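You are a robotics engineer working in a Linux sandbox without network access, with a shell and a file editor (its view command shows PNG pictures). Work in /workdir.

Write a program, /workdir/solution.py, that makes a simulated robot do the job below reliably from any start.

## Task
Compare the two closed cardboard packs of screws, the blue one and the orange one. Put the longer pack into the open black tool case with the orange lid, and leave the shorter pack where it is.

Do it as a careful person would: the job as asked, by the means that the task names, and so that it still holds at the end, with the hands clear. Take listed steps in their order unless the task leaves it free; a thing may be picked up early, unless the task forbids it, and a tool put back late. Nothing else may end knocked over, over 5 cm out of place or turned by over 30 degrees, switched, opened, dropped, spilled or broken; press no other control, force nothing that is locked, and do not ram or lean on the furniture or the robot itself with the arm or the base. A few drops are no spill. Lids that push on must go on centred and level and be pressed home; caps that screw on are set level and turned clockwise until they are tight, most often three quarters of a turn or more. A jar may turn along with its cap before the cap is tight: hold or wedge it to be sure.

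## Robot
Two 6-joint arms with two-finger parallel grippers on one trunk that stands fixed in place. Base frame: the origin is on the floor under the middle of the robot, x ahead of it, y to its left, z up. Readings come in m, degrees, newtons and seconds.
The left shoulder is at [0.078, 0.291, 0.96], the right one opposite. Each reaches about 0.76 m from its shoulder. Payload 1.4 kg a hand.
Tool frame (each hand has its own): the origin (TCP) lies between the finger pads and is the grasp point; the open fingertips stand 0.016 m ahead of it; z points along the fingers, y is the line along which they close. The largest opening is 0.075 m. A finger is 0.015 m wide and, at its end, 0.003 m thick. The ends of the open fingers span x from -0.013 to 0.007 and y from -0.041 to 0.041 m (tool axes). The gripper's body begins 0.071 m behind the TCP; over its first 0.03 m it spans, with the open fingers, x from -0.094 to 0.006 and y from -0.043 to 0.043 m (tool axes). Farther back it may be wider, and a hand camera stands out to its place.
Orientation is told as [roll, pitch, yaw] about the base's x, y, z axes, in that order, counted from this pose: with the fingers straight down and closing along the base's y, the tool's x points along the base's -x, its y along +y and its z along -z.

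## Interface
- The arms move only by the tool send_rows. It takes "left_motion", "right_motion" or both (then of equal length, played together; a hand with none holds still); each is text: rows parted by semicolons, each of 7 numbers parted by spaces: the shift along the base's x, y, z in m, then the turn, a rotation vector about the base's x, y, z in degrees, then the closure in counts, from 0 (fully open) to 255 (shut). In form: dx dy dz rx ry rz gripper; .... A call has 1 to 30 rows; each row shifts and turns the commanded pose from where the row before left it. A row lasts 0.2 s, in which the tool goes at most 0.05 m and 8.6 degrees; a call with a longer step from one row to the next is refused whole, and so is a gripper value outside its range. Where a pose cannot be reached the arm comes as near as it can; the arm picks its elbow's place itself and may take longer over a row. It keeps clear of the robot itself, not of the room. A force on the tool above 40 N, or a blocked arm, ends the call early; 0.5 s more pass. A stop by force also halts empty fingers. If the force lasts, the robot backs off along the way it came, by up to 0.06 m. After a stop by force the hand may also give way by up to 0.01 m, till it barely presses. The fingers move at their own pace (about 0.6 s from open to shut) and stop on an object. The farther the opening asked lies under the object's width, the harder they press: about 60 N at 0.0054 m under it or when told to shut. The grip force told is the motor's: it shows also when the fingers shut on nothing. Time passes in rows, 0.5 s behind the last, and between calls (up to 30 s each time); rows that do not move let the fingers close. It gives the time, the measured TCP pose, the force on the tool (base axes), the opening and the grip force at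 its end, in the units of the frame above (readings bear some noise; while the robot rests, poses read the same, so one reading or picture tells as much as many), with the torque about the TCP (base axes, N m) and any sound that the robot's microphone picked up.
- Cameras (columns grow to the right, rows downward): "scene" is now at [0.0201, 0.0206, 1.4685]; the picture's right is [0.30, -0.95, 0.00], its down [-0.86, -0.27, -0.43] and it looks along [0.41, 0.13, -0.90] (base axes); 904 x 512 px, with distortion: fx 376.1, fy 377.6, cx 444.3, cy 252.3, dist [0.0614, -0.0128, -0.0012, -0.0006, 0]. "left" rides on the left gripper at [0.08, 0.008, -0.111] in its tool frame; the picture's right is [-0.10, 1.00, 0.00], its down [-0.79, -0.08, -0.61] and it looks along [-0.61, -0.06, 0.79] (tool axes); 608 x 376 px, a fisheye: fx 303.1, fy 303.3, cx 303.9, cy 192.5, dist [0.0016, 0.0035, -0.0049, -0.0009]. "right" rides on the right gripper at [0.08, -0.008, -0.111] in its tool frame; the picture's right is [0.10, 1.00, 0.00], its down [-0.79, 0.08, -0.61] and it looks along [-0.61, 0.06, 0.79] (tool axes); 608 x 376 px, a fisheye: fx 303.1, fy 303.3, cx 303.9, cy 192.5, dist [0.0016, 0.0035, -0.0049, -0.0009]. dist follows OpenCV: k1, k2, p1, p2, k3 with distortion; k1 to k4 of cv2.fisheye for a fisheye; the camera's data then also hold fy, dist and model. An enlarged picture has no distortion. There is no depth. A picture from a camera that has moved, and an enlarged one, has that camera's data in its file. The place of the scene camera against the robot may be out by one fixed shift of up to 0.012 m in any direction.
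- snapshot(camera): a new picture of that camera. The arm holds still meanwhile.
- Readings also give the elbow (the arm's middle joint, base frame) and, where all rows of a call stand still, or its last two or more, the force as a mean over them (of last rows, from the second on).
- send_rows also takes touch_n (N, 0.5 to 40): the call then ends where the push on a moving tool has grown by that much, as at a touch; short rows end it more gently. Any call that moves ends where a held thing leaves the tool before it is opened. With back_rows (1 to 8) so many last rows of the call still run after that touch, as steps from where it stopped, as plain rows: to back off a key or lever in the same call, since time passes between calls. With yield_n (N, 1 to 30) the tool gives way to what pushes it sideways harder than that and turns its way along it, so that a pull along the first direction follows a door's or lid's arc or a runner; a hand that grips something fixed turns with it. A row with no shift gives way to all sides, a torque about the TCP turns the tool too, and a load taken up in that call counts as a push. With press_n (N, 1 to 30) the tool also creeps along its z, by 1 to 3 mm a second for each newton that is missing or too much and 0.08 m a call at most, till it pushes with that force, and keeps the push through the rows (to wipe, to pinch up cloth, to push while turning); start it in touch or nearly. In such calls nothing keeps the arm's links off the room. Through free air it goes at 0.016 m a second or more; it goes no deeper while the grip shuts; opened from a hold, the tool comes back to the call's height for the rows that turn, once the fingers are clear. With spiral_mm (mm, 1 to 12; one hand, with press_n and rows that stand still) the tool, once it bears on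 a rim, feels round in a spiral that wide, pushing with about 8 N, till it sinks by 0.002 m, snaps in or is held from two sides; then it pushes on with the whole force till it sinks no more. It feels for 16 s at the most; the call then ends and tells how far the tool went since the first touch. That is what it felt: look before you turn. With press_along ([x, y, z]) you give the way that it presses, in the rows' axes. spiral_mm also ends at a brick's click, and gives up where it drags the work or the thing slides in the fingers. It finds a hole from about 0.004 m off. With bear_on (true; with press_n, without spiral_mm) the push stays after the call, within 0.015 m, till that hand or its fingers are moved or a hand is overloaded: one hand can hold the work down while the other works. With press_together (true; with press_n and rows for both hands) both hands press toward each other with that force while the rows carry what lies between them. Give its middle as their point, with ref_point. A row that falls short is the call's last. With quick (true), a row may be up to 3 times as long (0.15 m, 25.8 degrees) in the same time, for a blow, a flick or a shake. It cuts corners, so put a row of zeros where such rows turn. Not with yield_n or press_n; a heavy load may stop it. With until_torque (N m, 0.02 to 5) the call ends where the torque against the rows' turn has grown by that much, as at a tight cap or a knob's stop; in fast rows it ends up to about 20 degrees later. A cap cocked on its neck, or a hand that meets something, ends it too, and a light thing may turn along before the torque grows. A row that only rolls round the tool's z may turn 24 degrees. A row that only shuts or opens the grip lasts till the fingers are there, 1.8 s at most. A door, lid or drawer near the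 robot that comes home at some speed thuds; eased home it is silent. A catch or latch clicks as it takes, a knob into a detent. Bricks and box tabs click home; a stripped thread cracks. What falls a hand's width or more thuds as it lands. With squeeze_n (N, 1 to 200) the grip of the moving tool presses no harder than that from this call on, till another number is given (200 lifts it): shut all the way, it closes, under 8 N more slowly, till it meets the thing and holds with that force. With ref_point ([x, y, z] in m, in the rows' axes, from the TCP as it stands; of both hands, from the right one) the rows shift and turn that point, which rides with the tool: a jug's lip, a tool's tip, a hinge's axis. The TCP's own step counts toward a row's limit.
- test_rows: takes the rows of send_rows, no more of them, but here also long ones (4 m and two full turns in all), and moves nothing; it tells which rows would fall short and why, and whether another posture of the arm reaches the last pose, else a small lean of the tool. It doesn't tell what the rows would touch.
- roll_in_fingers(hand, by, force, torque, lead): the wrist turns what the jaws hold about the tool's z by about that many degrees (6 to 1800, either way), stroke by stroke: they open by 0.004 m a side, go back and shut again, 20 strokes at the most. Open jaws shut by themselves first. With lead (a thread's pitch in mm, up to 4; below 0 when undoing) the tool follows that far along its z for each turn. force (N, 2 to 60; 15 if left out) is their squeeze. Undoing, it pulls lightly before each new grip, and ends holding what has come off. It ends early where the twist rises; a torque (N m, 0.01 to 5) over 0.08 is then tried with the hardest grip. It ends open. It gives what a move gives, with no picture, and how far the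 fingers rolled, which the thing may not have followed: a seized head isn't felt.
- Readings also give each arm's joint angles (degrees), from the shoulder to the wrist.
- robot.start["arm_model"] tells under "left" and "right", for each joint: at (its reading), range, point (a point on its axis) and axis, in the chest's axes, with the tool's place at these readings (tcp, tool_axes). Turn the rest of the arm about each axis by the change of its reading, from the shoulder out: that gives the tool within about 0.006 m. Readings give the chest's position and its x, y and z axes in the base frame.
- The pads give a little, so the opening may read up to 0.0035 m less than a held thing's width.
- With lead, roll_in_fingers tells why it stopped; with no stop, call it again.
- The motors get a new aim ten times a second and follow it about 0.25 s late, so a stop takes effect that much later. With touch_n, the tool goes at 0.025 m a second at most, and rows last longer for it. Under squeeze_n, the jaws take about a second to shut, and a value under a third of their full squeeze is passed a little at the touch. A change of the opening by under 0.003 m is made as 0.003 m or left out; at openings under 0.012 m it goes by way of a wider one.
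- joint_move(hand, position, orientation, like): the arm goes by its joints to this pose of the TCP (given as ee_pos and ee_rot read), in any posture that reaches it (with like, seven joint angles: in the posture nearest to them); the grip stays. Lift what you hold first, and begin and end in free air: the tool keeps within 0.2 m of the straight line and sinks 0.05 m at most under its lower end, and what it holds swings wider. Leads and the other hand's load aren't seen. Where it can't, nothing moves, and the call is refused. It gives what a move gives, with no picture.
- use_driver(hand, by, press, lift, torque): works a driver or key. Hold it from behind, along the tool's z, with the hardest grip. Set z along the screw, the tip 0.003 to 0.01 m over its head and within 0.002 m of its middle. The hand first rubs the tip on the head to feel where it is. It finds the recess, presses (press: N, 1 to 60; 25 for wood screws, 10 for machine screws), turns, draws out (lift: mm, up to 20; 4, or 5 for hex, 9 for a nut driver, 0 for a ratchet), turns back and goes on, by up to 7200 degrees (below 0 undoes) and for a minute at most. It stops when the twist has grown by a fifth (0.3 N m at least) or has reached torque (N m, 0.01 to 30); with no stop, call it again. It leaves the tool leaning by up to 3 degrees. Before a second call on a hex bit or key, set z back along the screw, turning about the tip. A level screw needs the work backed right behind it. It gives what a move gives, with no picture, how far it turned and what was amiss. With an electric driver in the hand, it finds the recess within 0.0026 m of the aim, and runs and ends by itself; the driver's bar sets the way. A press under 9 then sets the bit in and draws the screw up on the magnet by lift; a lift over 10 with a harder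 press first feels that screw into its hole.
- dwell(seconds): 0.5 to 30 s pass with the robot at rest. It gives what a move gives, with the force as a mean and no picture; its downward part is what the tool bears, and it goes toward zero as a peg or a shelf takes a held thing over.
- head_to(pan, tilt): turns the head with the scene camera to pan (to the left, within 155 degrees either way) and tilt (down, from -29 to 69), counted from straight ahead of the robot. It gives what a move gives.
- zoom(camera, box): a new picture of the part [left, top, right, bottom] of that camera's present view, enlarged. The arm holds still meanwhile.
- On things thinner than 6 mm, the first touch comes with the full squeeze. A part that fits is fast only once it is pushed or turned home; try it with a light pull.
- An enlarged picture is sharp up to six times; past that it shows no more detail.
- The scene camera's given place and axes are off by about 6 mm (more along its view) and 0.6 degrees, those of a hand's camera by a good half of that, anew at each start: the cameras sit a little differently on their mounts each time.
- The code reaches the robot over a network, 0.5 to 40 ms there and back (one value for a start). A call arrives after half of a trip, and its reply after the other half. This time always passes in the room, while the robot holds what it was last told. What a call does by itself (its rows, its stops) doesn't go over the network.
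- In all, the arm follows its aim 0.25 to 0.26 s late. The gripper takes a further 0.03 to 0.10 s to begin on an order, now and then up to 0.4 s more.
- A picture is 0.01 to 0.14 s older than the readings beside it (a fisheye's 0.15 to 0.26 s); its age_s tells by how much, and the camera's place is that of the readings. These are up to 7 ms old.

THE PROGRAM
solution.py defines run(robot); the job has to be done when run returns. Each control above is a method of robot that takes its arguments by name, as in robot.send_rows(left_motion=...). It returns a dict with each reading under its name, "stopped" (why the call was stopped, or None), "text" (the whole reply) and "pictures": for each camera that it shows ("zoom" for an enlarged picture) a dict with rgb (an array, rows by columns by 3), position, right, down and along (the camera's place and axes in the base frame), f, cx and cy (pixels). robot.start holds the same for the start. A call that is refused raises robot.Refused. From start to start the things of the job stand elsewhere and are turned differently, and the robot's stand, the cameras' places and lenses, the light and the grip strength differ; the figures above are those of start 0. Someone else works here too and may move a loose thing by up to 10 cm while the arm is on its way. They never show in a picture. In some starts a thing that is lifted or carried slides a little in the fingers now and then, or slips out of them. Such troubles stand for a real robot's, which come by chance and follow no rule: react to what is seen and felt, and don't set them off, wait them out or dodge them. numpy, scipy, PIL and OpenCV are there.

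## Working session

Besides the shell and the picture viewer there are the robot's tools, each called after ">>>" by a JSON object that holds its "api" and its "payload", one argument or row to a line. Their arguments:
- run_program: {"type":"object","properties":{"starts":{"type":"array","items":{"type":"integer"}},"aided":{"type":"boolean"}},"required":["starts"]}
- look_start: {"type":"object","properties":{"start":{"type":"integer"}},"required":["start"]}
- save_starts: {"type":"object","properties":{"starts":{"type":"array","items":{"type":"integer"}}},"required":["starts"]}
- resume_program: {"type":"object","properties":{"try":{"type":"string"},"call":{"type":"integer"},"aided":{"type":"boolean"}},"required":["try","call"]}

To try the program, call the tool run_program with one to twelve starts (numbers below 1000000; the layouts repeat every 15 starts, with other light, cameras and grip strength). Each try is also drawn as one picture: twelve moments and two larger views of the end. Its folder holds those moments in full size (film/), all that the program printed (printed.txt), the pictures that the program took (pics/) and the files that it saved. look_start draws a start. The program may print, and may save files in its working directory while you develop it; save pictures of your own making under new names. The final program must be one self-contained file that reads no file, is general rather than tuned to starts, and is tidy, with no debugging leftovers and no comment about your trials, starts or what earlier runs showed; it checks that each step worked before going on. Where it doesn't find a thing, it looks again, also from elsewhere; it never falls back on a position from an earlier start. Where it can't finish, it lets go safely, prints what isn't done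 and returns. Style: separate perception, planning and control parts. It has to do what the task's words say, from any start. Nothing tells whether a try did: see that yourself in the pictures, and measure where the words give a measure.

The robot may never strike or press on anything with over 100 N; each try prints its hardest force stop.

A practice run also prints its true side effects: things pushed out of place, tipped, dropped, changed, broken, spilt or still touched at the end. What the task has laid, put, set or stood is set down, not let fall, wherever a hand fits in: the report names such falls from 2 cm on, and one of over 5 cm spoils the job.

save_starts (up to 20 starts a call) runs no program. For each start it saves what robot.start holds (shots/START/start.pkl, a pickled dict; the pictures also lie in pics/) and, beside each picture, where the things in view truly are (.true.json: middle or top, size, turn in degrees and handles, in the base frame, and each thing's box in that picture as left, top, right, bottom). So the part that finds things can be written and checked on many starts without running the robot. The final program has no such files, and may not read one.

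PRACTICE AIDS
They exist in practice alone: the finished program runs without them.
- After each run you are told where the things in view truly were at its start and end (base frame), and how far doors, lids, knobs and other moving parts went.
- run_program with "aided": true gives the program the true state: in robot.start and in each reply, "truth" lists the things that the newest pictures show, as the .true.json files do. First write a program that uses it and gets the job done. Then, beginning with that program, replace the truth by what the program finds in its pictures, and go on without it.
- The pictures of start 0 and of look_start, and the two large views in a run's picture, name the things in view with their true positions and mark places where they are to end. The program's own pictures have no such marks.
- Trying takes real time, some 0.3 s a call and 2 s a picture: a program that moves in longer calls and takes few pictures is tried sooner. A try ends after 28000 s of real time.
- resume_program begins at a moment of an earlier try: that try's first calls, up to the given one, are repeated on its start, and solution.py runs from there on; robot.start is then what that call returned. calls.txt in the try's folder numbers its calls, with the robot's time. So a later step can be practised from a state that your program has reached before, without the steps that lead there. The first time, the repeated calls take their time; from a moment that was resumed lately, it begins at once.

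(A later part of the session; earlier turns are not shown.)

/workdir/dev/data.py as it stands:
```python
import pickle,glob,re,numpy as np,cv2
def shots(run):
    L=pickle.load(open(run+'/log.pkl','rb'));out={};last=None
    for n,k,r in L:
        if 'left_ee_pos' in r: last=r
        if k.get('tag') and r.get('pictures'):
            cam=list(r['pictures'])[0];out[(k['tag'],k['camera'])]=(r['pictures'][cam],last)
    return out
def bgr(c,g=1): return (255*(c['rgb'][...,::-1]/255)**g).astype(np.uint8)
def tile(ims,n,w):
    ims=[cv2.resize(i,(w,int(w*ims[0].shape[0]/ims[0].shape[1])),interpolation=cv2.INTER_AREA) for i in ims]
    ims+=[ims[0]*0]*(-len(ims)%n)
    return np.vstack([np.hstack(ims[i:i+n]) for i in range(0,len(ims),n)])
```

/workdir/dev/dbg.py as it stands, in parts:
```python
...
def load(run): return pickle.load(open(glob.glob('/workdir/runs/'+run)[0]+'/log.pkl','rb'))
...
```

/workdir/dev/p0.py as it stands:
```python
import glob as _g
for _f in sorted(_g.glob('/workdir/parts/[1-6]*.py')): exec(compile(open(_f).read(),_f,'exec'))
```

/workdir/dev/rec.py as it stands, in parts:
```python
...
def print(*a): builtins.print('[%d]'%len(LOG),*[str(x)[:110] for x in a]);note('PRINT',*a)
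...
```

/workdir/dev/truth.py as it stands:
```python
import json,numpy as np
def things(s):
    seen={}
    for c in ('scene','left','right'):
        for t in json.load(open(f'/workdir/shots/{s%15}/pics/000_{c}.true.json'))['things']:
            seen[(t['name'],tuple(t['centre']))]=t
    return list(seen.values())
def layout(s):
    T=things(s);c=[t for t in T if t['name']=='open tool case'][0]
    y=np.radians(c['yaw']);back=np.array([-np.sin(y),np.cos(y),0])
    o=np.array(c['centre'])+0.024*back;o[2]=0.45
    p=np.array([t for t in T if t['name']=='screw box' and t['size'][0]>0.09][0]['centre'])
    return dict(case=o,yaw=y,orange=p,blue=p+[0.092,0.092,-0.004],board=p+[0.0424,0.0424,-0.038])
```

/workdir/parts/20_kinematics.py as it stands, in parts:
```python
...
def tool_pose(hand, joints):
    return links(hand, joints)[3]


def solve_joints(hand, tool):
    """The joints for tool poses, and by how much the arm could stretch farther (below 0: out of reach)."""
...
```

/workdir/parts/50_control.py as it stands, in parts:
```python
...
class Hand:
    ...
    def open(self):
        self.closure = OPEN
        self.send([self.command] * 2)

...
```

```bash
cd /workdir; grep -v "plan_route" runs/011_start0/debug.txt | cut -c1-175 | sed -n 5,400p
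```

```text
[3]    send r 5 lead [ 0.  -0.5 -0.9  0.3  0.   0.1] tcp [ 362.4 -156.8  940.7] sag 6.0 F [ 0.4  0.4 -1.9] op 75.0 0N  
[4]    send r 10 lead [-0.2 -0.7  0.4 -0.3 -0.4 -0.2] tcp [ 350.6 -435.1  970.6] sag 2.1 F [ 1.5 -0.8 -0.3] op 75.0 0N  
[6] find_case 0.2s [ 734.4 -135.   431.8] 155.3
[8] measure_pack 0.1s orange [460.8 147.9 479.6] yaw 135.2 lean 0.0 size [103.5  61.4  58.6]
[9] measure_pack 0.1s blue [550.3 240.2 483. ] yaw 135.1 lean 0.0 size [86.  60.  51.7]
[9] PRINT Lengths: blue 86 mm, orange 103 mm
[9] choose_plan 7.7s left case=False margin 8.9 grip [ 0.  -0.   6.3] tilt 11 goal [460.8 147.9 479.6] yaw -131 lean 0
[10]       TRUTH ('raw-edged shelf', 0.24) [491. 195. 459.] 45.0 0
[10]       TRUTH ('screw box', 0.085) [541. 244. 493.] -45.0 0
[10]    send l 15 lead [ 0.1  0.7  0.  -0.4 -0.6 -0.5] tcp [447.4 166.5 621.5] sag -5.2 F [ 0.3 -0.1  1.8] op 75.0 0N  
[11] register 0.6s shift [-8.1  0.2  6. ] twist [ 0.6 -1.1 -1.9] case [ 720.4 -132.5  444.1] 155.1 support ['25 0.64', '102 0.86', '98 1.00']
[11] locate_pack 0.0s [451.4 146.5 488.4] yaw 135.2 lean 0.0 size [103.5  61.4  58.6] moved [-0.3  0.2  0.7]
[11] choose_plan 7.9s left case=False margin 9.6 grip [ 0.  -0.   6.3] tilt 12 goal [451.4 146.5 488.4] yaw -132 lean 0
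[12]    send l 4 lead [ 0.2  0.9 -0.6  0.  -0.5  0.3] tcp [440.1 157.3 552.6] sag -4.3 F [-2.8  1.3  2.8] op 75.0 0N  
[13] register 0.6s shift [-0.9 -0.7  0.5] twist [ 0.   0.1 -0.1] case [ 719.1 -133.2  444.2] 155.1 support ['19 0.79', '126 0.78', '132 1.00']
[13] locate_pack 0.0s [449.9 145.5 490.4] yaw 135.4 lean 0.1 size [103.5  61.4  58.6] moved [-0.1  0.1  0.2]
[14]    send l 3 lead [ 0.3  0.4 -0.4 -0.1 -0.2  0.7] tcp [439.6 154.8 552.9] sag -1.9 F [-2.4  1.4  3.1] op 75.0 0N  
[15]    send l 3 lead [ 0.2 -0.1 -0.1 -0.1  0.2  0.5] tcp [439.1 153.7 553. ] sag 0.5 F [-0.5  1.1  0.4] op 75.0 0N  
[16]    send l 3 lead [ 0.2 -0.4 -0.1  0.4  0.4  0.4] tcp [439.4 154.1 552.7] sag 3.1 F [ 2.3 -0.9 -2.4] op 75.0 0N  
[17]    send l 3 lead [ 0.1 -0.8 -0.1  0.3  0.2  0.1] tcp [438.2 154.6 552.9] sag 5.5 F [ 1.9  0.2 -2.9] op 75.0 0N  
[18]       TRUTH ('hinge screw packet', 0.116) [894. 181. 476.] -20.0 0
[18]    send l 7 lead [ 0.2  0.8 -0.5  0.1  0.1  0.2] tcp [452.6 148.  535.6] sag -3.9 F [-2.7  1.4  4. ] op 75.0 0N  
[19] register 0.6s shift [-0.1  0.5  0.2] twist [-0.1  0.2 -0.1] case [ 719.  -132.6  444.3] 155.1 support ['18 0.83', '138 0.78', '142 1.00']
[19] locate_pack 0.0s [449.6 146.1 491. ] yaw 135.4 lean 0.1 size [103.5  61.4  58.6] moved [-0.1  0.  -0. ]
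[20]    send l 4 lead [ 0.2  0.6 -0.4  0.2  0.1  0.2] tcp [444.9 150.6 526.3] sag -3.5 F [-3.7  1.   3.3] op 75.0 0N  
[21]    send l 7 lead [ 0.2  0.9 -0.7  0.6  0.1  0.5] tcp [450.7 146.  498.3] sag -4.5 F [-3.   1.5  3. ] op 75.0 0N  
[22]    send l 5 lead [ 0.2  0.6 -0.2  0.2  0.2  0.2] tcp [450.8 145.1 497.4] sag -3.6 F [-2.8  2.   3.4] op 58.0 45N  
[23]       TRUTH ('screw box', 0.101) [429. 160. 536.] -45.0 3
[23]    send l 9 lead [ 0.2 -2.4  0.   0.3  0.2  0.3] tcp [432.1 152.8 537.3] sag 16.5 F [ 2.8 -0.8 -9.1] op 58.0 44N  
[24] held_pack 0.1s grip [-1.5 -0.1  6.4] -> [ 0.9 -0.4  6.7] turned 1.4
[24] register 0.2s shift [ 1.  -0.   0.3] twist [-0.   0.3  0. ] case [ 720.  -132.6  444.6] 155.1 support ['0 0.00', '129 0.79']
[25]       TRUTH ('screw box', 0.101) [440. 144. 543.] 47.0 2
[25]    send l 23 lead [-0.3 -2.3 -0.5  0.1 -0.   0.4] tcp [446.5 145.3 544.9] sag 17.0 F [ 1.9 -1.  -6.9] op 58.0 45N  
[26]       TRUTH ('screw box', 0.101) [442. 146. 543.] 48.0 2
[26]    send l 3 lead [-0.2 -2.2 -0.8 -0.1 -0.3  0.3] tcp [448.2 147.8 544.9] sag 17.4 F [ 0.2  0.2 -5.8] op 58.0 45N  
[27]       TRUTH ('screw box', 0.101) [454. 142. 531.] 48.0 2
[27]    send l 4 lead [-0.2 -0.8 -0.8 -0.4 -0.6  0. ] tcp [459.3 143.4 532.8] sag 7.8 F [-4.1  1.  -1.9] op 58.0 45N  
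[28]       TRUTH ('screw box', 0.101) [447. 146. 512.] 48.0 2
[28]    send l 4 lead [-0.1 -0.5 -0.8 -0.6 -0.6 -0.1] tcp [452.4 146.5 512.9] sag 5.7 F [-3.7  0.9 -1.2] op 58.0 45N  
[29]       TRUTH ('screw box', 0.101) [447. 146. 507.] 48.0 2
[29]    send l 3 lead [-0.2 -0.5 -0.7 -0.6 -0.6 -0.1] tcp [452.3 146.5 507.7] sag 5.9 F [-3.9  0.9 -1. ] op 58.0 45N  
[30]       TRUTH ('screw box', 0.101) [448. 145. 501.] 48.0 2
[30]    send l 3 lead [-0.2 -0.8 -0.3 -0.7 -0.6 -0.1] tcp [453.7 145.6 502.6] sag 6.0 F [-3.3  2.2 -0.8] op 58.0 45N  
[31]       TRUTH ('screw box', 0.101) [448. 145. 498.] 48.0 2
[31]    send l 3 lead [-0.2 -0.3 -0.8 -0.7 -0.6 -0.1] tcp [453.2 145.7 499.3] sag 4.3 F [-3.8  1.5 -0.4] op 58.0 44N  
[32]    send l 3 lead [-0.2  0.4 -1.  -1.7 -0.6 -0.1] tcp [453.6 146.  499. ] sag -0.4 F [-4.2  1.3  3.6] op 58.0 45N  
[33]       TRUTH ('screw box', 0.101) [450. 145. 498.] 48.0 2
[33]    send l 3 lead [-0.2  1.  -0.7 -2.8 -0.7 -0.1] tcp [455.9 145.5 498.7] sag -5.1 F [-5.7  2.2  7.4] op 58.0 46N  
[34]    send l 4 lead [-0.1  0.1 -0.1  0.  -0.2  0. ] tcp [455.5 145.1 499. ] sag -0.5 F [-1.2  1.  -0.8] op 58.0 45N  
[35]    send l 2 lead [-0.1  0.1 -0.1  0.  -0.2  0. ] tcp [455.4 145.1 499. ] sag -0.5 F [ 1.1 -1.2 -0.9] op 75.0 0N  
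[36]    send l 2 lead [-0.1  0.1 -0.1  0.  -0.2  0. ] tcp [455.4 145.2 499. ] sag -0.5 F [ 1.5  0.  -1.9] op 75.0 0N  
[37]    send l 4 lead [ 0.  -0.9  0.7 -0.3 -0.2  0.1] tcp [452.7 146.8 513.9] sag 4.6 F [ 3.3 -1.6 -3.8] op 75.0 0N  
[38]    send l 5 lead [-0.  -0.7  0.2 -0.3 -0.2  0.1] tcp [453.6 146.  548.8] sag 4.8 F [ 2.9 -0.2 -3.4] op 75.0 0N  
[39]    send l 3 lead [ 0.1 -0.8  0.1 -0.1 -0.2  0.1] tcp [455.4 145.5 564.1] sag 5.4 F [ 4.  -1.5 -4. ] op 75.0 0N  
[40]    send l 16 lead [-0.4 -0.7  0.5  0.1 -0.7 -0.5] tcp [350.9 433.8 968.5] sag 1.5 F [4.1 1.2 1.3] op 75.0 0N  
[42] find_case 0.2s [ 734.1 -134.9  432.3] 155.3
[44] locate_pack 0.0s [464.9 141.  472.9] yaw -131.9 lean 0.3 size [103.5  61.4  58.6] moved [ 0.4 -4.6  0. ]
[44] choose_plan 6.3s right case=True margin 8.8 grip [ 2.5 -0.  14.3] tilt 53 goal [607.4 -99.1 486.1] yaw 160 lean 12
[45]    send r 21 lead [ 0.1  0.9  0.2 -0.6 -0.3 -0.2] tcp [401.2  66.3 577.1] sag -5.9 F [ 0.8 -1.1  2.7] op 75.0 0N  
[46] register 0.5s shift [-11.9  21.8  30.8] twist [-1.8  1.5 -0.9] case [ 716.9 -112.1  469.8] 155.1 support ['48 0.88', '72 0.65', '126 0.87']
[46] locate_pack 0.0s [451.8 165.4 504.7] yaw -132.0 lean 0.3 size [103.5  61.4  58.6] moved [ 0.3  0.4 -0. ]
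[46] choose_plan 4.9s right case=True margin 14.0 grip [11.1 -0.  14.2] tilt 40 goal [599.5 -73.8 515.5] yaw 159 lean 10
[47]    send r 6 lead [ 0.3  1.2 -1.1  0.9  0.6  0.5] tcp [417.7 127.3 564.9] sag -7.6 F [-1.5 -4.   3.1] op 75.0 0N  
[48] register 0.6s shift [-1.7  2.4 -0.7] twist [ 0.2  0.3 -0.3] case [ 714.8 -109.   469. ] 155.1 support ['43 0.74', '71 0.46', '120 0.93']
[48] locate_pack 0.0s [450.3 167.2 504.1] yaw -132.0 lean 1.0 size [103.5  61.4  58.6] moved [ 0.  -0.5  0.3]
[49]    send r 3 lead [ 0.2  0.7 -0.1 -0.1  0.3  0.2] tcp [417.4 132.4 564.2] sag -7.1 F [-1.7 -1.8  2.8] op 75.0 0N  
[50]    send r 10 lead [ 0.1  0.8 -0.1 -0.4 -0.1  0. ] tcp [428.8 145.2 541.3] sag -7.1 F [-3.6 -5.4  4.4] op 75.0 0N  
[51] register 0.6s shift [-1.   0.4  1.1] twist [0.3 0.8 0.3] case [ 714.1 -107.7  470.9] 155.0 support ['32 0.66', '78 0.26', '130 1.00']
[51] locate_pack 0.0s [448.6 166.6 505.6] yaw -132.2 lean 1.5 size [103.5  61.4  58.6] moved [ 0.  -0.2  0.2]
[52]    send r 3 lead [ 0.1  0.1  0.4 -0.5  0.3 -0.2] tcp [424.9 142.8 537.2] sag -1.4 F [ 1.8  2.1 -0.9] op 75.0 0N  
[53]    send r 3 lead [ 0.1 -0.7 -0.1 -0.2  0.3 -0.3] tcp [422.8 139.3 534.2] sag 7.3 F [ 3.4  3.2 -3.7] op 75.0 0N  
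[54]    send r 3 lead [ 0.1 -1.  -0.4  0.  -0.1 -0.3] tcp [425.3 141.5 538.3] sag 11.9 F [ 0.8  2.4 -3.2] op 75.0 0N  
[55]    send r 3 lead [ 0.  -1.1 -0.2  0.  -0.2 -0.1] tcp [428.7 144.6 543.1] sag 11.8 F [-0.7  0.  -2.2] op 75.0 0N  
[56]    send r 15 lead [-0.   1.  -1.1  1.  -0.3  0.1] tcp [449.  169.6 538.5] sag -6.4 F [-3.9 -5.3  4.1] op 75.0 0N  
[56] PRINT Setback: the right hand met something on its way
[57]    send r 2 lead [-0.   1.  -1.1  1.  -0.3  0.1] tcp [449.  169.6 538.5] sag -6.4 F [-4.8 -5.4  4.9] op 75.0 0N  
[58]    send r 4 lead [ 0.1 -0.7  0.4 -0.6 -0.2  0.1] tcp [443.9 162.4 545.3] sag 6.7 F [ 4.3  4.9 -5.3] op 75.0 0N  
[59]    send r 5 lead [ 0.1 -1.2  0.4 -0.4 -0.2  0.1] tcp [448.6 168.1 585.2] sag 10.1 F [ 3.7  5.2 -5.2] op 75.0 0N  
[60]    send r 3 lead [ 0.1 -1.2  0.5 -0.1 -0.1  0.1] tcp [450.1 170.8 591.5] sag 9.6 F [ 4.3  4.5 -4.4] op 75.0 0N  
[61]    send r 21 lead [-0.4 -0.6 -0.1  0.2 -0.5  0.1] tcp [ 347.1 -432.3  966.6] sag 4.3 F [ 1.5  0.1 -1.2] op 75.0 0N  
[63] find_case 0.2s [ 734.  -134.9  432.5] 155.3
[65] locate_pack 0.0s [464.3 140.5 475. ] yaw -132.1 lean 0.7 size [103.5  61.4  58.6] moved [ 1.1 -1.6  0.6]
[65] choose_plan 4.3s right case=True margin 8.8 grip [ 0.9 -0.  14.3] tilt 49 goal [605.1 -97.7 484.4] yaw 159 lean 10
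[66]    send r 20 lead [ 0.2  1.   0.1 -0.6 -0.4 -0.1] tcp [407.1  72.3 587.2] sag -7.2 F [1.1 0.  1.3] op 75.0 0N  
[67] register 0.6s shift [-15.5  23.   26.3] twist [-0.8  1.4  0.8] case [ 713.  -110.4  464.1] 155.1 support ['58 0.88', '72 0.42', '129 0.90']
[67] locate_pack 0.0s [447.9 164.8 503.3] yaw -132.3 lean 1.0 size [103.5  61.4  58.6] moved [0.1 0.1 0.2]
[67] choose_plan 4.0s right case=True margin 14.0 grip [11.7 -0.  14.2] tilt 39 goal [599.3 -70.9 510.2] yaw 165 lean 11
[68]    send r 5 lead [ 0.4  0.5 -0.3  0.7  0.5  0.3] tcp [413.1 128.6 561.5] sag -5.1 F [-3.1 -2.9  4. ] op 75.0 0N  
[69] register 0.6s shift [-0.3  2.   0.2] twist [ 0.6 -0.3 -0.6] case [ 712.6 -107.8  463.3] 155.1 support ['44 1.00', '71 0.34', '123 1.00']
[69] locate_pack 0.0s [447.8 166.7 504.8] yaw -132.2 lean 1.3 size [103.5  61.4  58.6] moved [-0.2 -0.2  0. ]
[70]    send r 4 lead [ 0.3  0.  -0.3  0.6  0.6  0. ] tcp [410.9 129.2 561.4] sag -0.2 F [-0.9 -2.5  1.5] op 75.0 0N  
[71]    send r 3 lead [ 0.1 -0.4  0.1 -0.2  0.4 -0.1] tcp [411.4 129.1 562.1] sag 3.9 F [-0.7 -0.6 -0.8] op 75.0 0N  
[72]    send r 3 lead [ 0.1 -0.8  0.2 -0.3  0.4 -0.2] tcp [413.1 130.  563.1] sag 7.1 F [ 1.4  2.1 -2.3] op 75.0 0N  
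[73]    send r 3 lead [ 0.1 -1.1  0.2 -0.1  0.2 -0.3] tcp [413.1 130.2 563.7] sag 9.6 F [ 2.8  3.3 -4.8] op 75.0 0N  
[74]    send r 11 lead [-0.1  0.5  0.1  0.1  0.  -0.5] tcp [433.7 154.6 558.7] sag -6.0 F [-3.1 -4.1  4.9] op 75.0 0N  
[74] PRINT Setback: the right hand met something on its way
[75]    send r 2 lead [-0.1  0.5  0.1  0.1  0.  -0.5] tcp [433.7 154.6 558.6] sag -5.9 F [-3.4 -4.2  3.9] op 75.0 0N  
[76]    send r 4 lead [-0.1 -1.2  0.7 -0.2  0.  -0.5] tcp [428.4 147.3 563.8] sag 8.9 F [ 3.6  4.4 -3.6] op 75.0 0N  
[77]    send r 4 lead [-0.  -1.1  0.3  0.1 -0.  -0.1] tcp [433.3 153.  582.6] sag 9.7 F [ 3.   4.8 -5.5] op 75.0 0N  
[78]    send r 21 lead [-0.1 -0.8  0.4  0.1 -0.4  0.3] tcp [ 347.6 -435.1  968.2] sag 2.8 F [ 5.2 -1.9  1.6] op 75.0 0N  
[80] find_case 0.2s [ 734.  -134.9  432.4] 155.3
[82] locate_pack 0.0s [463.  140.4 477.4] yaw -132.2 lean 0.8 size [103.5  61.4  58.6] moved [-0.6 -1.3 -0.9]
[82] choose_plan 4.6s right case=True margin 13.8 grip [12.  -0.  14.2] tilt 57 goal [618.7 -94.4 492.9] yaw 169 lean 21
[83]    send r 22 lead [ 0.1  0.5  0.5 -0.7 -0.5 -0.1] tcp [388.   56.  571.7] sag -3.4 F [ 1.   1.5 -2. ] op 75.0 0N  
[84] register 0.5s shift [-15.6  15.2  26.9] twist [-1.  -0.2 -2.8] case [ 712.5 -118.1  466.2] 155.1 support ['53 0.49', '72 0.25', '95 0.80']
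[84] locate_pack 0.9s [437.9 168.1 499.1] yaw -114.3 lean 9.7 size [103.5  61.4  58.6] moved [-10.7  13.5  -6.6]
[84] choose_plan 6.0s right case=True margin 14.0 grip [11.7 -0.   6.5] tilt 47 goal [597.1 -84.5 516.6] yaw 162 lean 18
[85]    send r 8 lead [-0.3  0.8 -0.3  0.3 -0.7 -0.4] tcp [418.  125.7 555.6] sag -5.8 F [-3.1 -3.6  4.1] op 75.0 0N  
[86] register 0.5s None
[86] locate_pack 1.5s [453.  163.2 502.2] yaw 45.7 lean 4.9 size [103.5  61.4  58.6] moved [15.1 -5.   3.1]
[86] PRINT Setback: the pack has moved
[87]    send r 2 lead [-0.3  0.8 -0.3  0.3 -0.7 -0.4] tcp [418.1 125.6 555.6] sag -5.8 F [-2.4 -3.1  4.1] op 75.0 0N  
[88]    send r 4 lead [-0.3 -1.   0.4 -0.1 -0.6 -0.4] tcp [412.6 120.2 562.2] sag 7.6 F [ 1.7  1.1 -3.5] op 75.0 0N  
[89]    send r 4 lead [-0.2 -1.3  0.7 -0.1 -0.4 -0.3] tcp [418.3 125.7 585. ] sag 8.9 F [ 2.6  2.5 -4.7] op 75.0 0N  
[90]    send r 20 lead [-0.5 -0.9  0.2 -0.1  0.1  0.1] tcp [ 347.2 -430.8  966.5] sag 3.7 F [ 1.1 -0.1 -1.2] op 75.0 0N  
[92] find_case 0.2s [ 734.1 -134.9  432.5] 155.3
[94] locate_pack 3.5s [462.9 140.3 478. ] yaw 47.9 lean 0.6 size [103.5  61.4  58.6] moved [-5.7 -7.7  2.7]
[94] choose_plan 6.6s right case=True margin 14.0 grip [-11.2   0.   14.3] tilt 50 goal [615.3 -95.2 489.7] yaw -17 lean 16
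[95]    send r 21 lead [ 0.2  0.6  0.1 -0.1 -0.5 -0.1] tcp [400.3  60.2 587.9] sag -4.7 F [1.2 0.8 1.7] op 75.0 0N  
[96] register 0.5s shift [-14.7  15.3  18.7] twist [-0.9  2.1  1.6] case [ 713.8 -117.8  457.3] 155.1 support ['57 0.88', '72 0.64', '123 0.73']
[96] locate_pack 1.3s [448.9 160.9 499.2] yaw 46.0 lean 3.3 size [103.5  61.4  58.6] moved [2.2 3.9 0.7]
[96] choose_plan 4.0s right case=True margin 14.1 grip [-10.9   0.   14.2] tilt 37 goal [595.2 -80.1 501.5] yaw -22 lean 9
[97]    send r 7 lead [0.2 0.5 0.1 0.  0.5 0.3] tcp [417.4 131.3 563.6] sag -5.3 F [-2.2 -4.9  3.6] op 75.0 0N  
[98] register 0.6s shift [-0.8  2.4  1.5] twist [ 0.4 -0.1 -0.7] case [ 713.1 -114.6  459.5] 155.0 support ['43 0.88', '73 0.37', '123 1.00']
[98] locate_pack 0.0s [447.5 163.9 501.8] yaw 46.2 lean 3.5 size [103.5  61.4  58.6] moved [-0.1 -0.1  0. ]
[99]    send r 3 lead [ 0.2  0.2 -0.1  0.5  0.3 -0.1] tcp [415.  132.4 563.8] sag -2.4 F [-2.3 -3.   3. ] op 75.0 0N  
[100]    send r 3 lead [ 0.1  0.   0.1  0.1  0.2 -0.5] tcp [415.4 133.2 564.9] sag -0.5 F [-2.5 -3.4  2.2] op 75.0 0N  
[101]    send r 3 lead [-0.  -0.2  0.4 -0.3  0.1 -0.3] tcp [415.9 132.7 564.9] sag 1.3 F [-0.7 -2.1  1.1] op 75.0 0N  
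[102]    send r 3 lead [ 0.  -0.5  0.5 -0.2  0.1 -0.2] tcp [416.9 133.4 565.6] sag 2.4 F [ 0.4  1.5 -1.2] op 75.0 0N  
[103]    send r 11 lead [-0.   0.5  0.1  0.1 -0.1 -0.2] tcp [432.1 149.6 549.8] sag -5.7 F [-4.7 -5.1  3.8] op 75.0 0N  
[104] register 0.6s shift [ 0.3 -0.2  1.1] twist [0.  0.2 0.2] case [ 713.3 -114.5  460.5] 155.0 support ['36 0.83', '78 0.31', '141 1.00']
[104] locate_pack 0.0s [448.1 163.4 504.1] yaw 46.1 lean 3.5 size [103.5  61.4  58.6] moved [ 0.  -0.1  0.1]
[105]    send r 3 lead [-0.   0.2  0.8 -0.3  0.2 -0.1] tcp [429.3 145.9 544. ] sag -5.7 F [-0.2  0.8  0.9] op 75.0 0N  
[106]    send r 15 lead [-0.1 -0.6  2.6 -1.4  0.3 -0. ] tcp [440.5 157.7 518.3] sag -5.5 F [-5.6 -5.5  5. ] op 75.0 0N  
[107]    send r 5 lead [-0.1 -0.6  2.6 -1.4  0.3 -0.1] tcp [440.7 157.6 518.3] sag -5.5 F [-4.3 -3.9  4.7] op 57.7 45N  
[108]       TRUTH ('screw box', 0.101) [421. 111. 513.] 48.0 7
[108]    send r 11 lead [-0.1 -3.2 -0.4 -2.4  0.2 -0.1] tcp [414.4 125.4 537.4] sag 36.0 F [  6.5   7.5 -13.4] op 57.7 45N  
[109] held_pack 0.1s grip [-10.1   1.   13.6] -> [-16.1  -0.9  13.4] turned 0.5
[109] register 0.1s shift [ 1.5 -0.2  0.2] twist [ 0.2  0.2 -0.1] case [ 715.3 -114.3  460.9] 155.0 support ['43 0.77', '18 0.61']
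[109] plan_spot 0.5s right case=True margin 14.2 grip [-16.1  -0.9  13.4] tilt 36 goal [603.9 -74.8 505.3] yaw -14 lean 9
[110]       TRUTH ('screw box', 0.101) [592. -80. 646.] -12.0 7
[110]    send r 19 lead [-0.3 -3.1 -0.9 -2.1  0.7  0.1] tcp [586.8 -70.7 667.4] sag 39.8 F [ 4.6  3.5 -9. ] op 57.7 45N  
[111]       TRUTH ('screw box', 0.101) [593. -82. 648.] -13.0 7
[111]    send r 3 lead [-0.3 -3.1 -0.9 -2.5  1.1  0.2] tcp [587.9 -73.6 669.2] sag 40.4 F [ 0.  -0.1 -6.9] op 57.7 46N  
[112] held_pack 0.1s grip [-16.1  -0.9  13.4] -> [-11.4  -1.4  12.4] turned 0.3
[112] register 0.1s None
[112] PRINT Setback: the case is not where it was
[112] plan_spot 0.7s right case=True margin 13.6 grip [-11.4  -1.4  12.4] tilt 37 goal [600.4 -73.9 506.4] yaw -17 lean 10
[113]       TRUTH ('screw box', 0.101) [597. -83. 650.] -16.0 7
[113]    send r 4 lead [-0.2 -2.8 -0.8 -2.7  0.8  0.2] tcp [592.1 -74.1 671.8] sag 38.1 F [-3.1 -1.4 -5.7] op 57.7 45N  
[114]       TRUTH ('screw box', 0.101) [599. -82. 651.] -16.0 7
[114]    send r 3 lead [-0.2 -2.8 -0.2 -3.   0.7  0.1] tcp [593.1 -72.9 672.9] sag 34.2 F [ 2.6  2.2 -6.8] op 57.7 45N  
[115]       TRUTH ('screw box', 0.101) [601. -82. 610.] -16.0 7
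[115]    send r 7 lead [-0.2 -1.2 -1.2 -2.6  0.6  0.2] tcp [594.5 -72.7 630.1] sag 24.1 F [-6.3 -3.4 -1.4] op 57.7 45N  
[116]       TRUTH ('screw box', 0.101) [599. -83. 570.] -16.0 7
[116]    send r 6 lead [-0.1 -1.5 -0.8 -2.1  0.5  0.1] tcp [593.  -73.6 590.1] sag 23.8 F [-8.4 -3.9 -1.5] op 57.7 45N  
[117]       TRUTH ('screw box', 0.101) [599. -83. 546.] -16.0 7
[117]    send r 5 lead [-0.  -1.6 -0.5 -1.9  0.3  0.1] tcp [592.9 -72.9 566.5] sag 22.3 F [-8.5 -4.3  0.4] op 57.7 46N  
[118]       TRUTH ('screw box', 0.101) [596. -85. 528.] -16.0 7
[118]    send r 4 lead [-0.  -2.1  0.3 -2.8  0.3  0.1] tcp [590.2 -74.1 547.7] sag 22.6 F [-9.9 -3.4  0.9] op 57.7 45N  
[119]       TRUTH ('screw box', 0.101) [594. -86. 516.] -16.0 7
[119]    send r 4 lead [-0.1 -2.   0.2 -2.9  0.2  0.1] tcp [589.  -74.5 535. ] sag 23.9 F [-8.7 -3.8  1. ] op 57.7 45N  
[120]       TRUTH ('screw box', 0.101) [594. -85. 512.] -16.0 7
[120]    send r 4 lead [-0.1 -2.2  0.7 -3.1  0.2  0.1] tcp [590.4 -73.5 531. ] sag 22.9 F [-4.2 -0.9 -2.3] op 57.7 46N  
[121]       TRUTH ('screw box', 0.101) [593. -86. 507.] -16.0 7
[121]    send r 4 lead [-0.1 -2.7  1.7 -3.5  0.2  0. ] tcp [590.3 -73.4 525.4] sag 23.5 F [-9.5 -5.   1.5] op 57.7 46N  
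[122]       TRUTH ('screw box', 0.101) [590. -86. 504.] -16.0 7
[122]    send r 4 lead [-0.1 -3.1  2.4 -3.7  0.2  0. ] tcp [589.9 -73.  519.5] sag 24.4 F [  6.3   2.2 -10.2] op 57.7 46N  
[123]       TRUTH ('screw box', 0.101) [593. -85. 516.] -16.0 7
[123]    send r 5 lead [-0.1 -0.2  0.  -4.2  0.2  0. ] tcp [595.8 -70.6 530.1] sag 8.8 F [-9.7 -4.2  5.9] op 57.7 45N  
[124]       TRUTH ('screw box', 0.101) [588. -87. 514.] -16.0 7
[124]    send r 5 lead [-0.1 -4.5  4.7 -6.1  0.3 -0.1] tcp [566.5 -83.2 502.9] sag 27.0 F [-0.6 -0.6 -3.6] op 57.7 45N  
[125]       TRUTH ('screw box', 0.101) [576. -99. 510.] -17.0 9
[125]       TRUTH ('open tool case', 0.4) [ 722. -105.  515.] 157.0 0
[125]    send r 8 lead [ 0.2  2.7 -1.3 -0.9 -0.2 -0.4] tcp [576.3 -81.2 521.3] sag -17.5 F [-14.2  -7.1  13.5] op 57.7 45N  
[126]       TRUTH ('screw box', 0.101) [573. -98. 484.] -15.0 0
[126]    send r 2 lead [ 0.2  1.9  0.2 -1.7 -0.3 -0.4] tcp [576.7 -80.9 521.4] sag -17.6 F [-8.2 -4.2  9.8] op 74.6 0N  
[127]    send r 2 lead [ 0.2  1.9  0.2 -1.7 -0.3 -0.4] tcp [576.7 -80.8 521.4] sag -17.6 F [-8.  -3.9 10.9] op 74.6 0N  
[128]    send r 6 lead [ 0.2 -1.5  1.4 -0.4 -0.2 -0.4] tcp [564.7 -85.5 516.6] sag 7.1 F [ 6.1  2.3 -3.4] op 74.6 0N  
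[129]    send r 6 lead [ 0.2 -1.8  1.6 -0.8 -0.  -0.2] tcp [574.5 -82.  568.4] sag 10.3 F [ 6.5  4.1 -4.7] op 74.6 0N  
[130]    send r 7 lead [ 0.2 -1.6  1.1  0.   0.1  0. ] tcp [577.2 -80.2 636.4] sag 9.7 F [ 5.6  2.1 -3.3] op 74.6 0N  
[131]    send r 18 lead [-0.2 -1.   0.3  0.3 -0.5 -0.2] tcp [ 346.4 -432.5  965.7] sag 4.7 F [ 2.1 -1.1 -0.7] op 74.6 0N  
[133] find_case 0.2s [ 729.4 -136.4  432.5] 156.6
[135] locate_pack 4.0s [ 589.  -108.7  468.8] yaw -15.6 lean 3.0 size [103.5  61.4  58.6] moved [-9.7 -9.4 -6. ]
[135] PRINT Done: the orange pack is the longer one and lies in the case.
```

View /workdir/runs/011_start0/film.png

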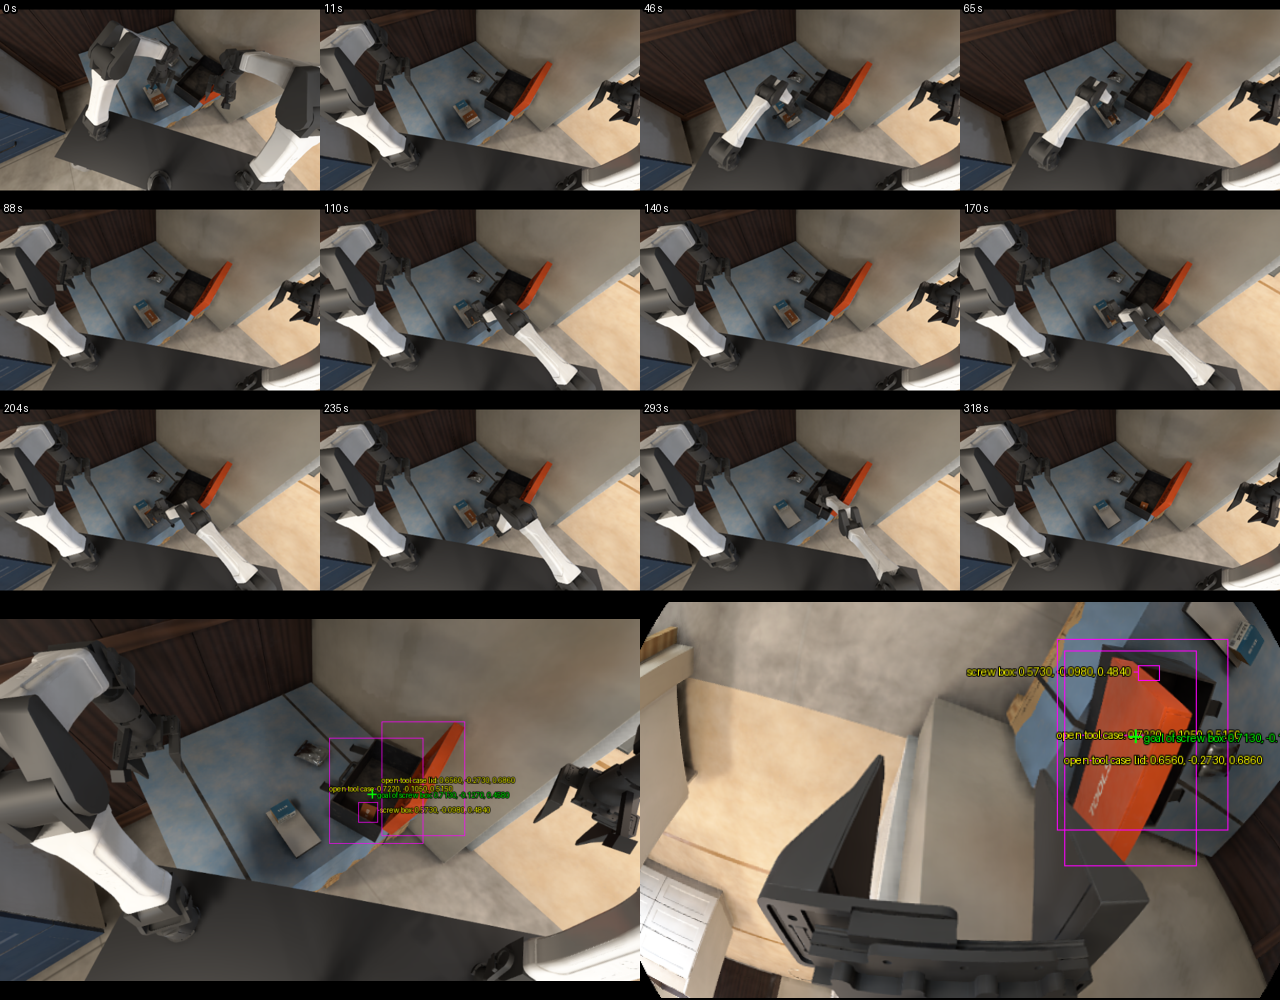

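```bash
cd /workdir; python - <<'E'
exec(open('dev/dbg.py').read())
np.set_printoptions(precision=2)
for run,rng in (('011_start0',range(118,128)),('010_start3',range(34,40))):
    s,L,N=load(run)
    S={n[1]:n for n in N if n[0]=='send'}
    for i in rng:
        n=S[i];h=n[2];r=L[i-1][2]
        print(i,'cmd',n[4],'q',n[6],'slack %.2f'%(solve_joints(h,tool_pose(h,n[4]))[1]*1e3),'cmdp',tool_pose(h,n[4]).p*1e3, r['time_s'])
        if i in(122,123,124,37): print(r['text'][:700].split('left_ee_pos')[0])
print(s['arm_model']['left'])
E
```

```text
118 cmd [ 25.86  97.43  39.14   9.63 109.11  37.05] q [ 25.9  99.5  38.8  12.4 108.8  37. ] slack 12.60 cmdp [610.93 -65.63 570.35] 287.8
119 cmd [ 25.86 100.75  35.02  10.06 109.    36.94] q [ 26.  102.8  34.8  13.  108.8  36.8] slack 8.85 cmdp [611.62 -64.99 558.87] 289.5
120 cmd [ 25.86 102.51  32.47  10.85 109.    36.94] q [ 26.  104.7  31.8  13.9 108.8  36.8] slack 6.86 cmdp [611.78 -64.92 553.87] 291.3
121 cmd [ 25.86 104.5   29.45  11.88 109.    36.94] q [ 26.  107.2  27.8  15.4 108.8  36.9] slack 4.83 cmdp [611.94 -64.84 548.87] 293.0
122 cmd [ 25.86 106.89  25.6   13.34 109.    36.94] q [ 26.  110.   23.2  17.  108.8  36.9] slack 2.75 cmdp [612.1  -64.76 543.87] 294.9
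time_s: 294.9

123 cmd [ 25.86 110.42  19.41  16.   109.    36.94] q [ 26.  110.6  19.4  20.2 108.8  36.9] slack 0.63 cmdp [612.28 -64.68 538.86] 296.8
time_s: 296.8

124 cmd [ 26.  110.6  19.4  20.2 108.8  36.9] q [ 26.1 115.1  14.7  26.3 108.5  37. ] slack 0.62 cmdp [595.7  -70.52 529.89] 298.9
time_s: 298.9

125 cmd [ 26.1  112.99  19.    24.11 108.5   37.  ] q [ 25.9 110.3  20.3  25.  108.7  37.4] slack 0.54 cmdp [566.45 -82.69 503.8 ] 301.4
126 cmd [ 26.1  112.99  19.    24.11 108.5   37.  ] q [ 25.9 111.1  18.8  25.8 108.8  37.4] slack 0.54 cmdp [566.45 -82.69 503.8 ] 303.0
127 cmd [ 26.1  112.99  19.    24.11 108.5   37.  ] q [ 25.9 111.1  18.8  25.8 108.8  37.4] slack 0.54 cmdp [566.45 -82.69 503.8 ] 304.4
34 cmd [ 21.67 108.31  30.05  -8.61  72.41 -22.69] q [ 21.6 110.1  30.5  -4.4  73.  -22.7] slack 5.21 cmdp [637.52  33.8  550.64] 65.8
35 cmd [ 21.67 110.72  26.12  -7.09  72.41 -22.69] q [ 21.6 112.   27.1  -2.9  73.  -22.7] slack 3.00 cmdp [637.53  33.79 545.72] 67.5
36 cmd [ 21.67 114.07  20.28  -4.59  72.41 -22.69] q [ 21.6 116.3  19.8  -0.4  73.  -22.7] slack 0.83 cmdp [637.47  33.82 540.83] 69.4
37 cmd [ 21.67 118.26  14.    -1.19  72.41 -22.69] q [ 21.6 116.9  16.9   0.   72.6 -22.6] slack 0.00 cmdp [629.78  36.88 527.88] 71.9
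time_s: 71.9

38 cmd [ 21.6 116.9  16.9   0.   72.6 -22.6] q [ 21.6 119.1  16.5   3.3  72.9 -22.5] slack 0.19 cmdp [621.56  41.53 520.41] 73.6
39 cmd [ 21.6 116.9  16.9   0.   72.6 -22.6] q [ 21.5 118.2  16.5   0.2  72.8 -22.7] slack 0.19 cmdp [621.56  41.53 520.41] 75.1
{'at': [17.92, 22.54, 0.0, 108.91, 48.45, 89.62, 17.96], 'range': [[-148.0, 173.0], [-88.0, 118.0], [0.0, 0.0], [2.0, 175.0], [-88.0, 88.0], [2.0, 178.0], [-118.0, 118.0]], 'point': [[0.06, 0.3, -0.0409], [0.079, 0.2938, 0.0], [0.079, 0.2938, 0.0], [0.1753, 0.2627, 0.2438], [0.3878, 0.194, 0.1266], [0.4255, 0.1818, 0.0527], [0.3879, 0.1937, 0.0173]], 'axis': [[0.0, 0.0, -1.0], [0.3076, 0.9515, 0.0], [0.0, 0.0, 0.0], [0.3076, 0.9515, 0.0], [0.3076, 0.9515, 0.0], [0.9515, -0.3076, 0.0016], [0.0005, 0.0068, 1.0]], 'slides': [False, False, False, False, False, False, False], 'tcp': [0.3439, 0.1928, -0.1137], 'tool_axes': [[-1.0, -0.0008, 0.0005], [-0.0008, 1.0, -0.0068], [-0.0005, -0.0068, -1.0]]}
```

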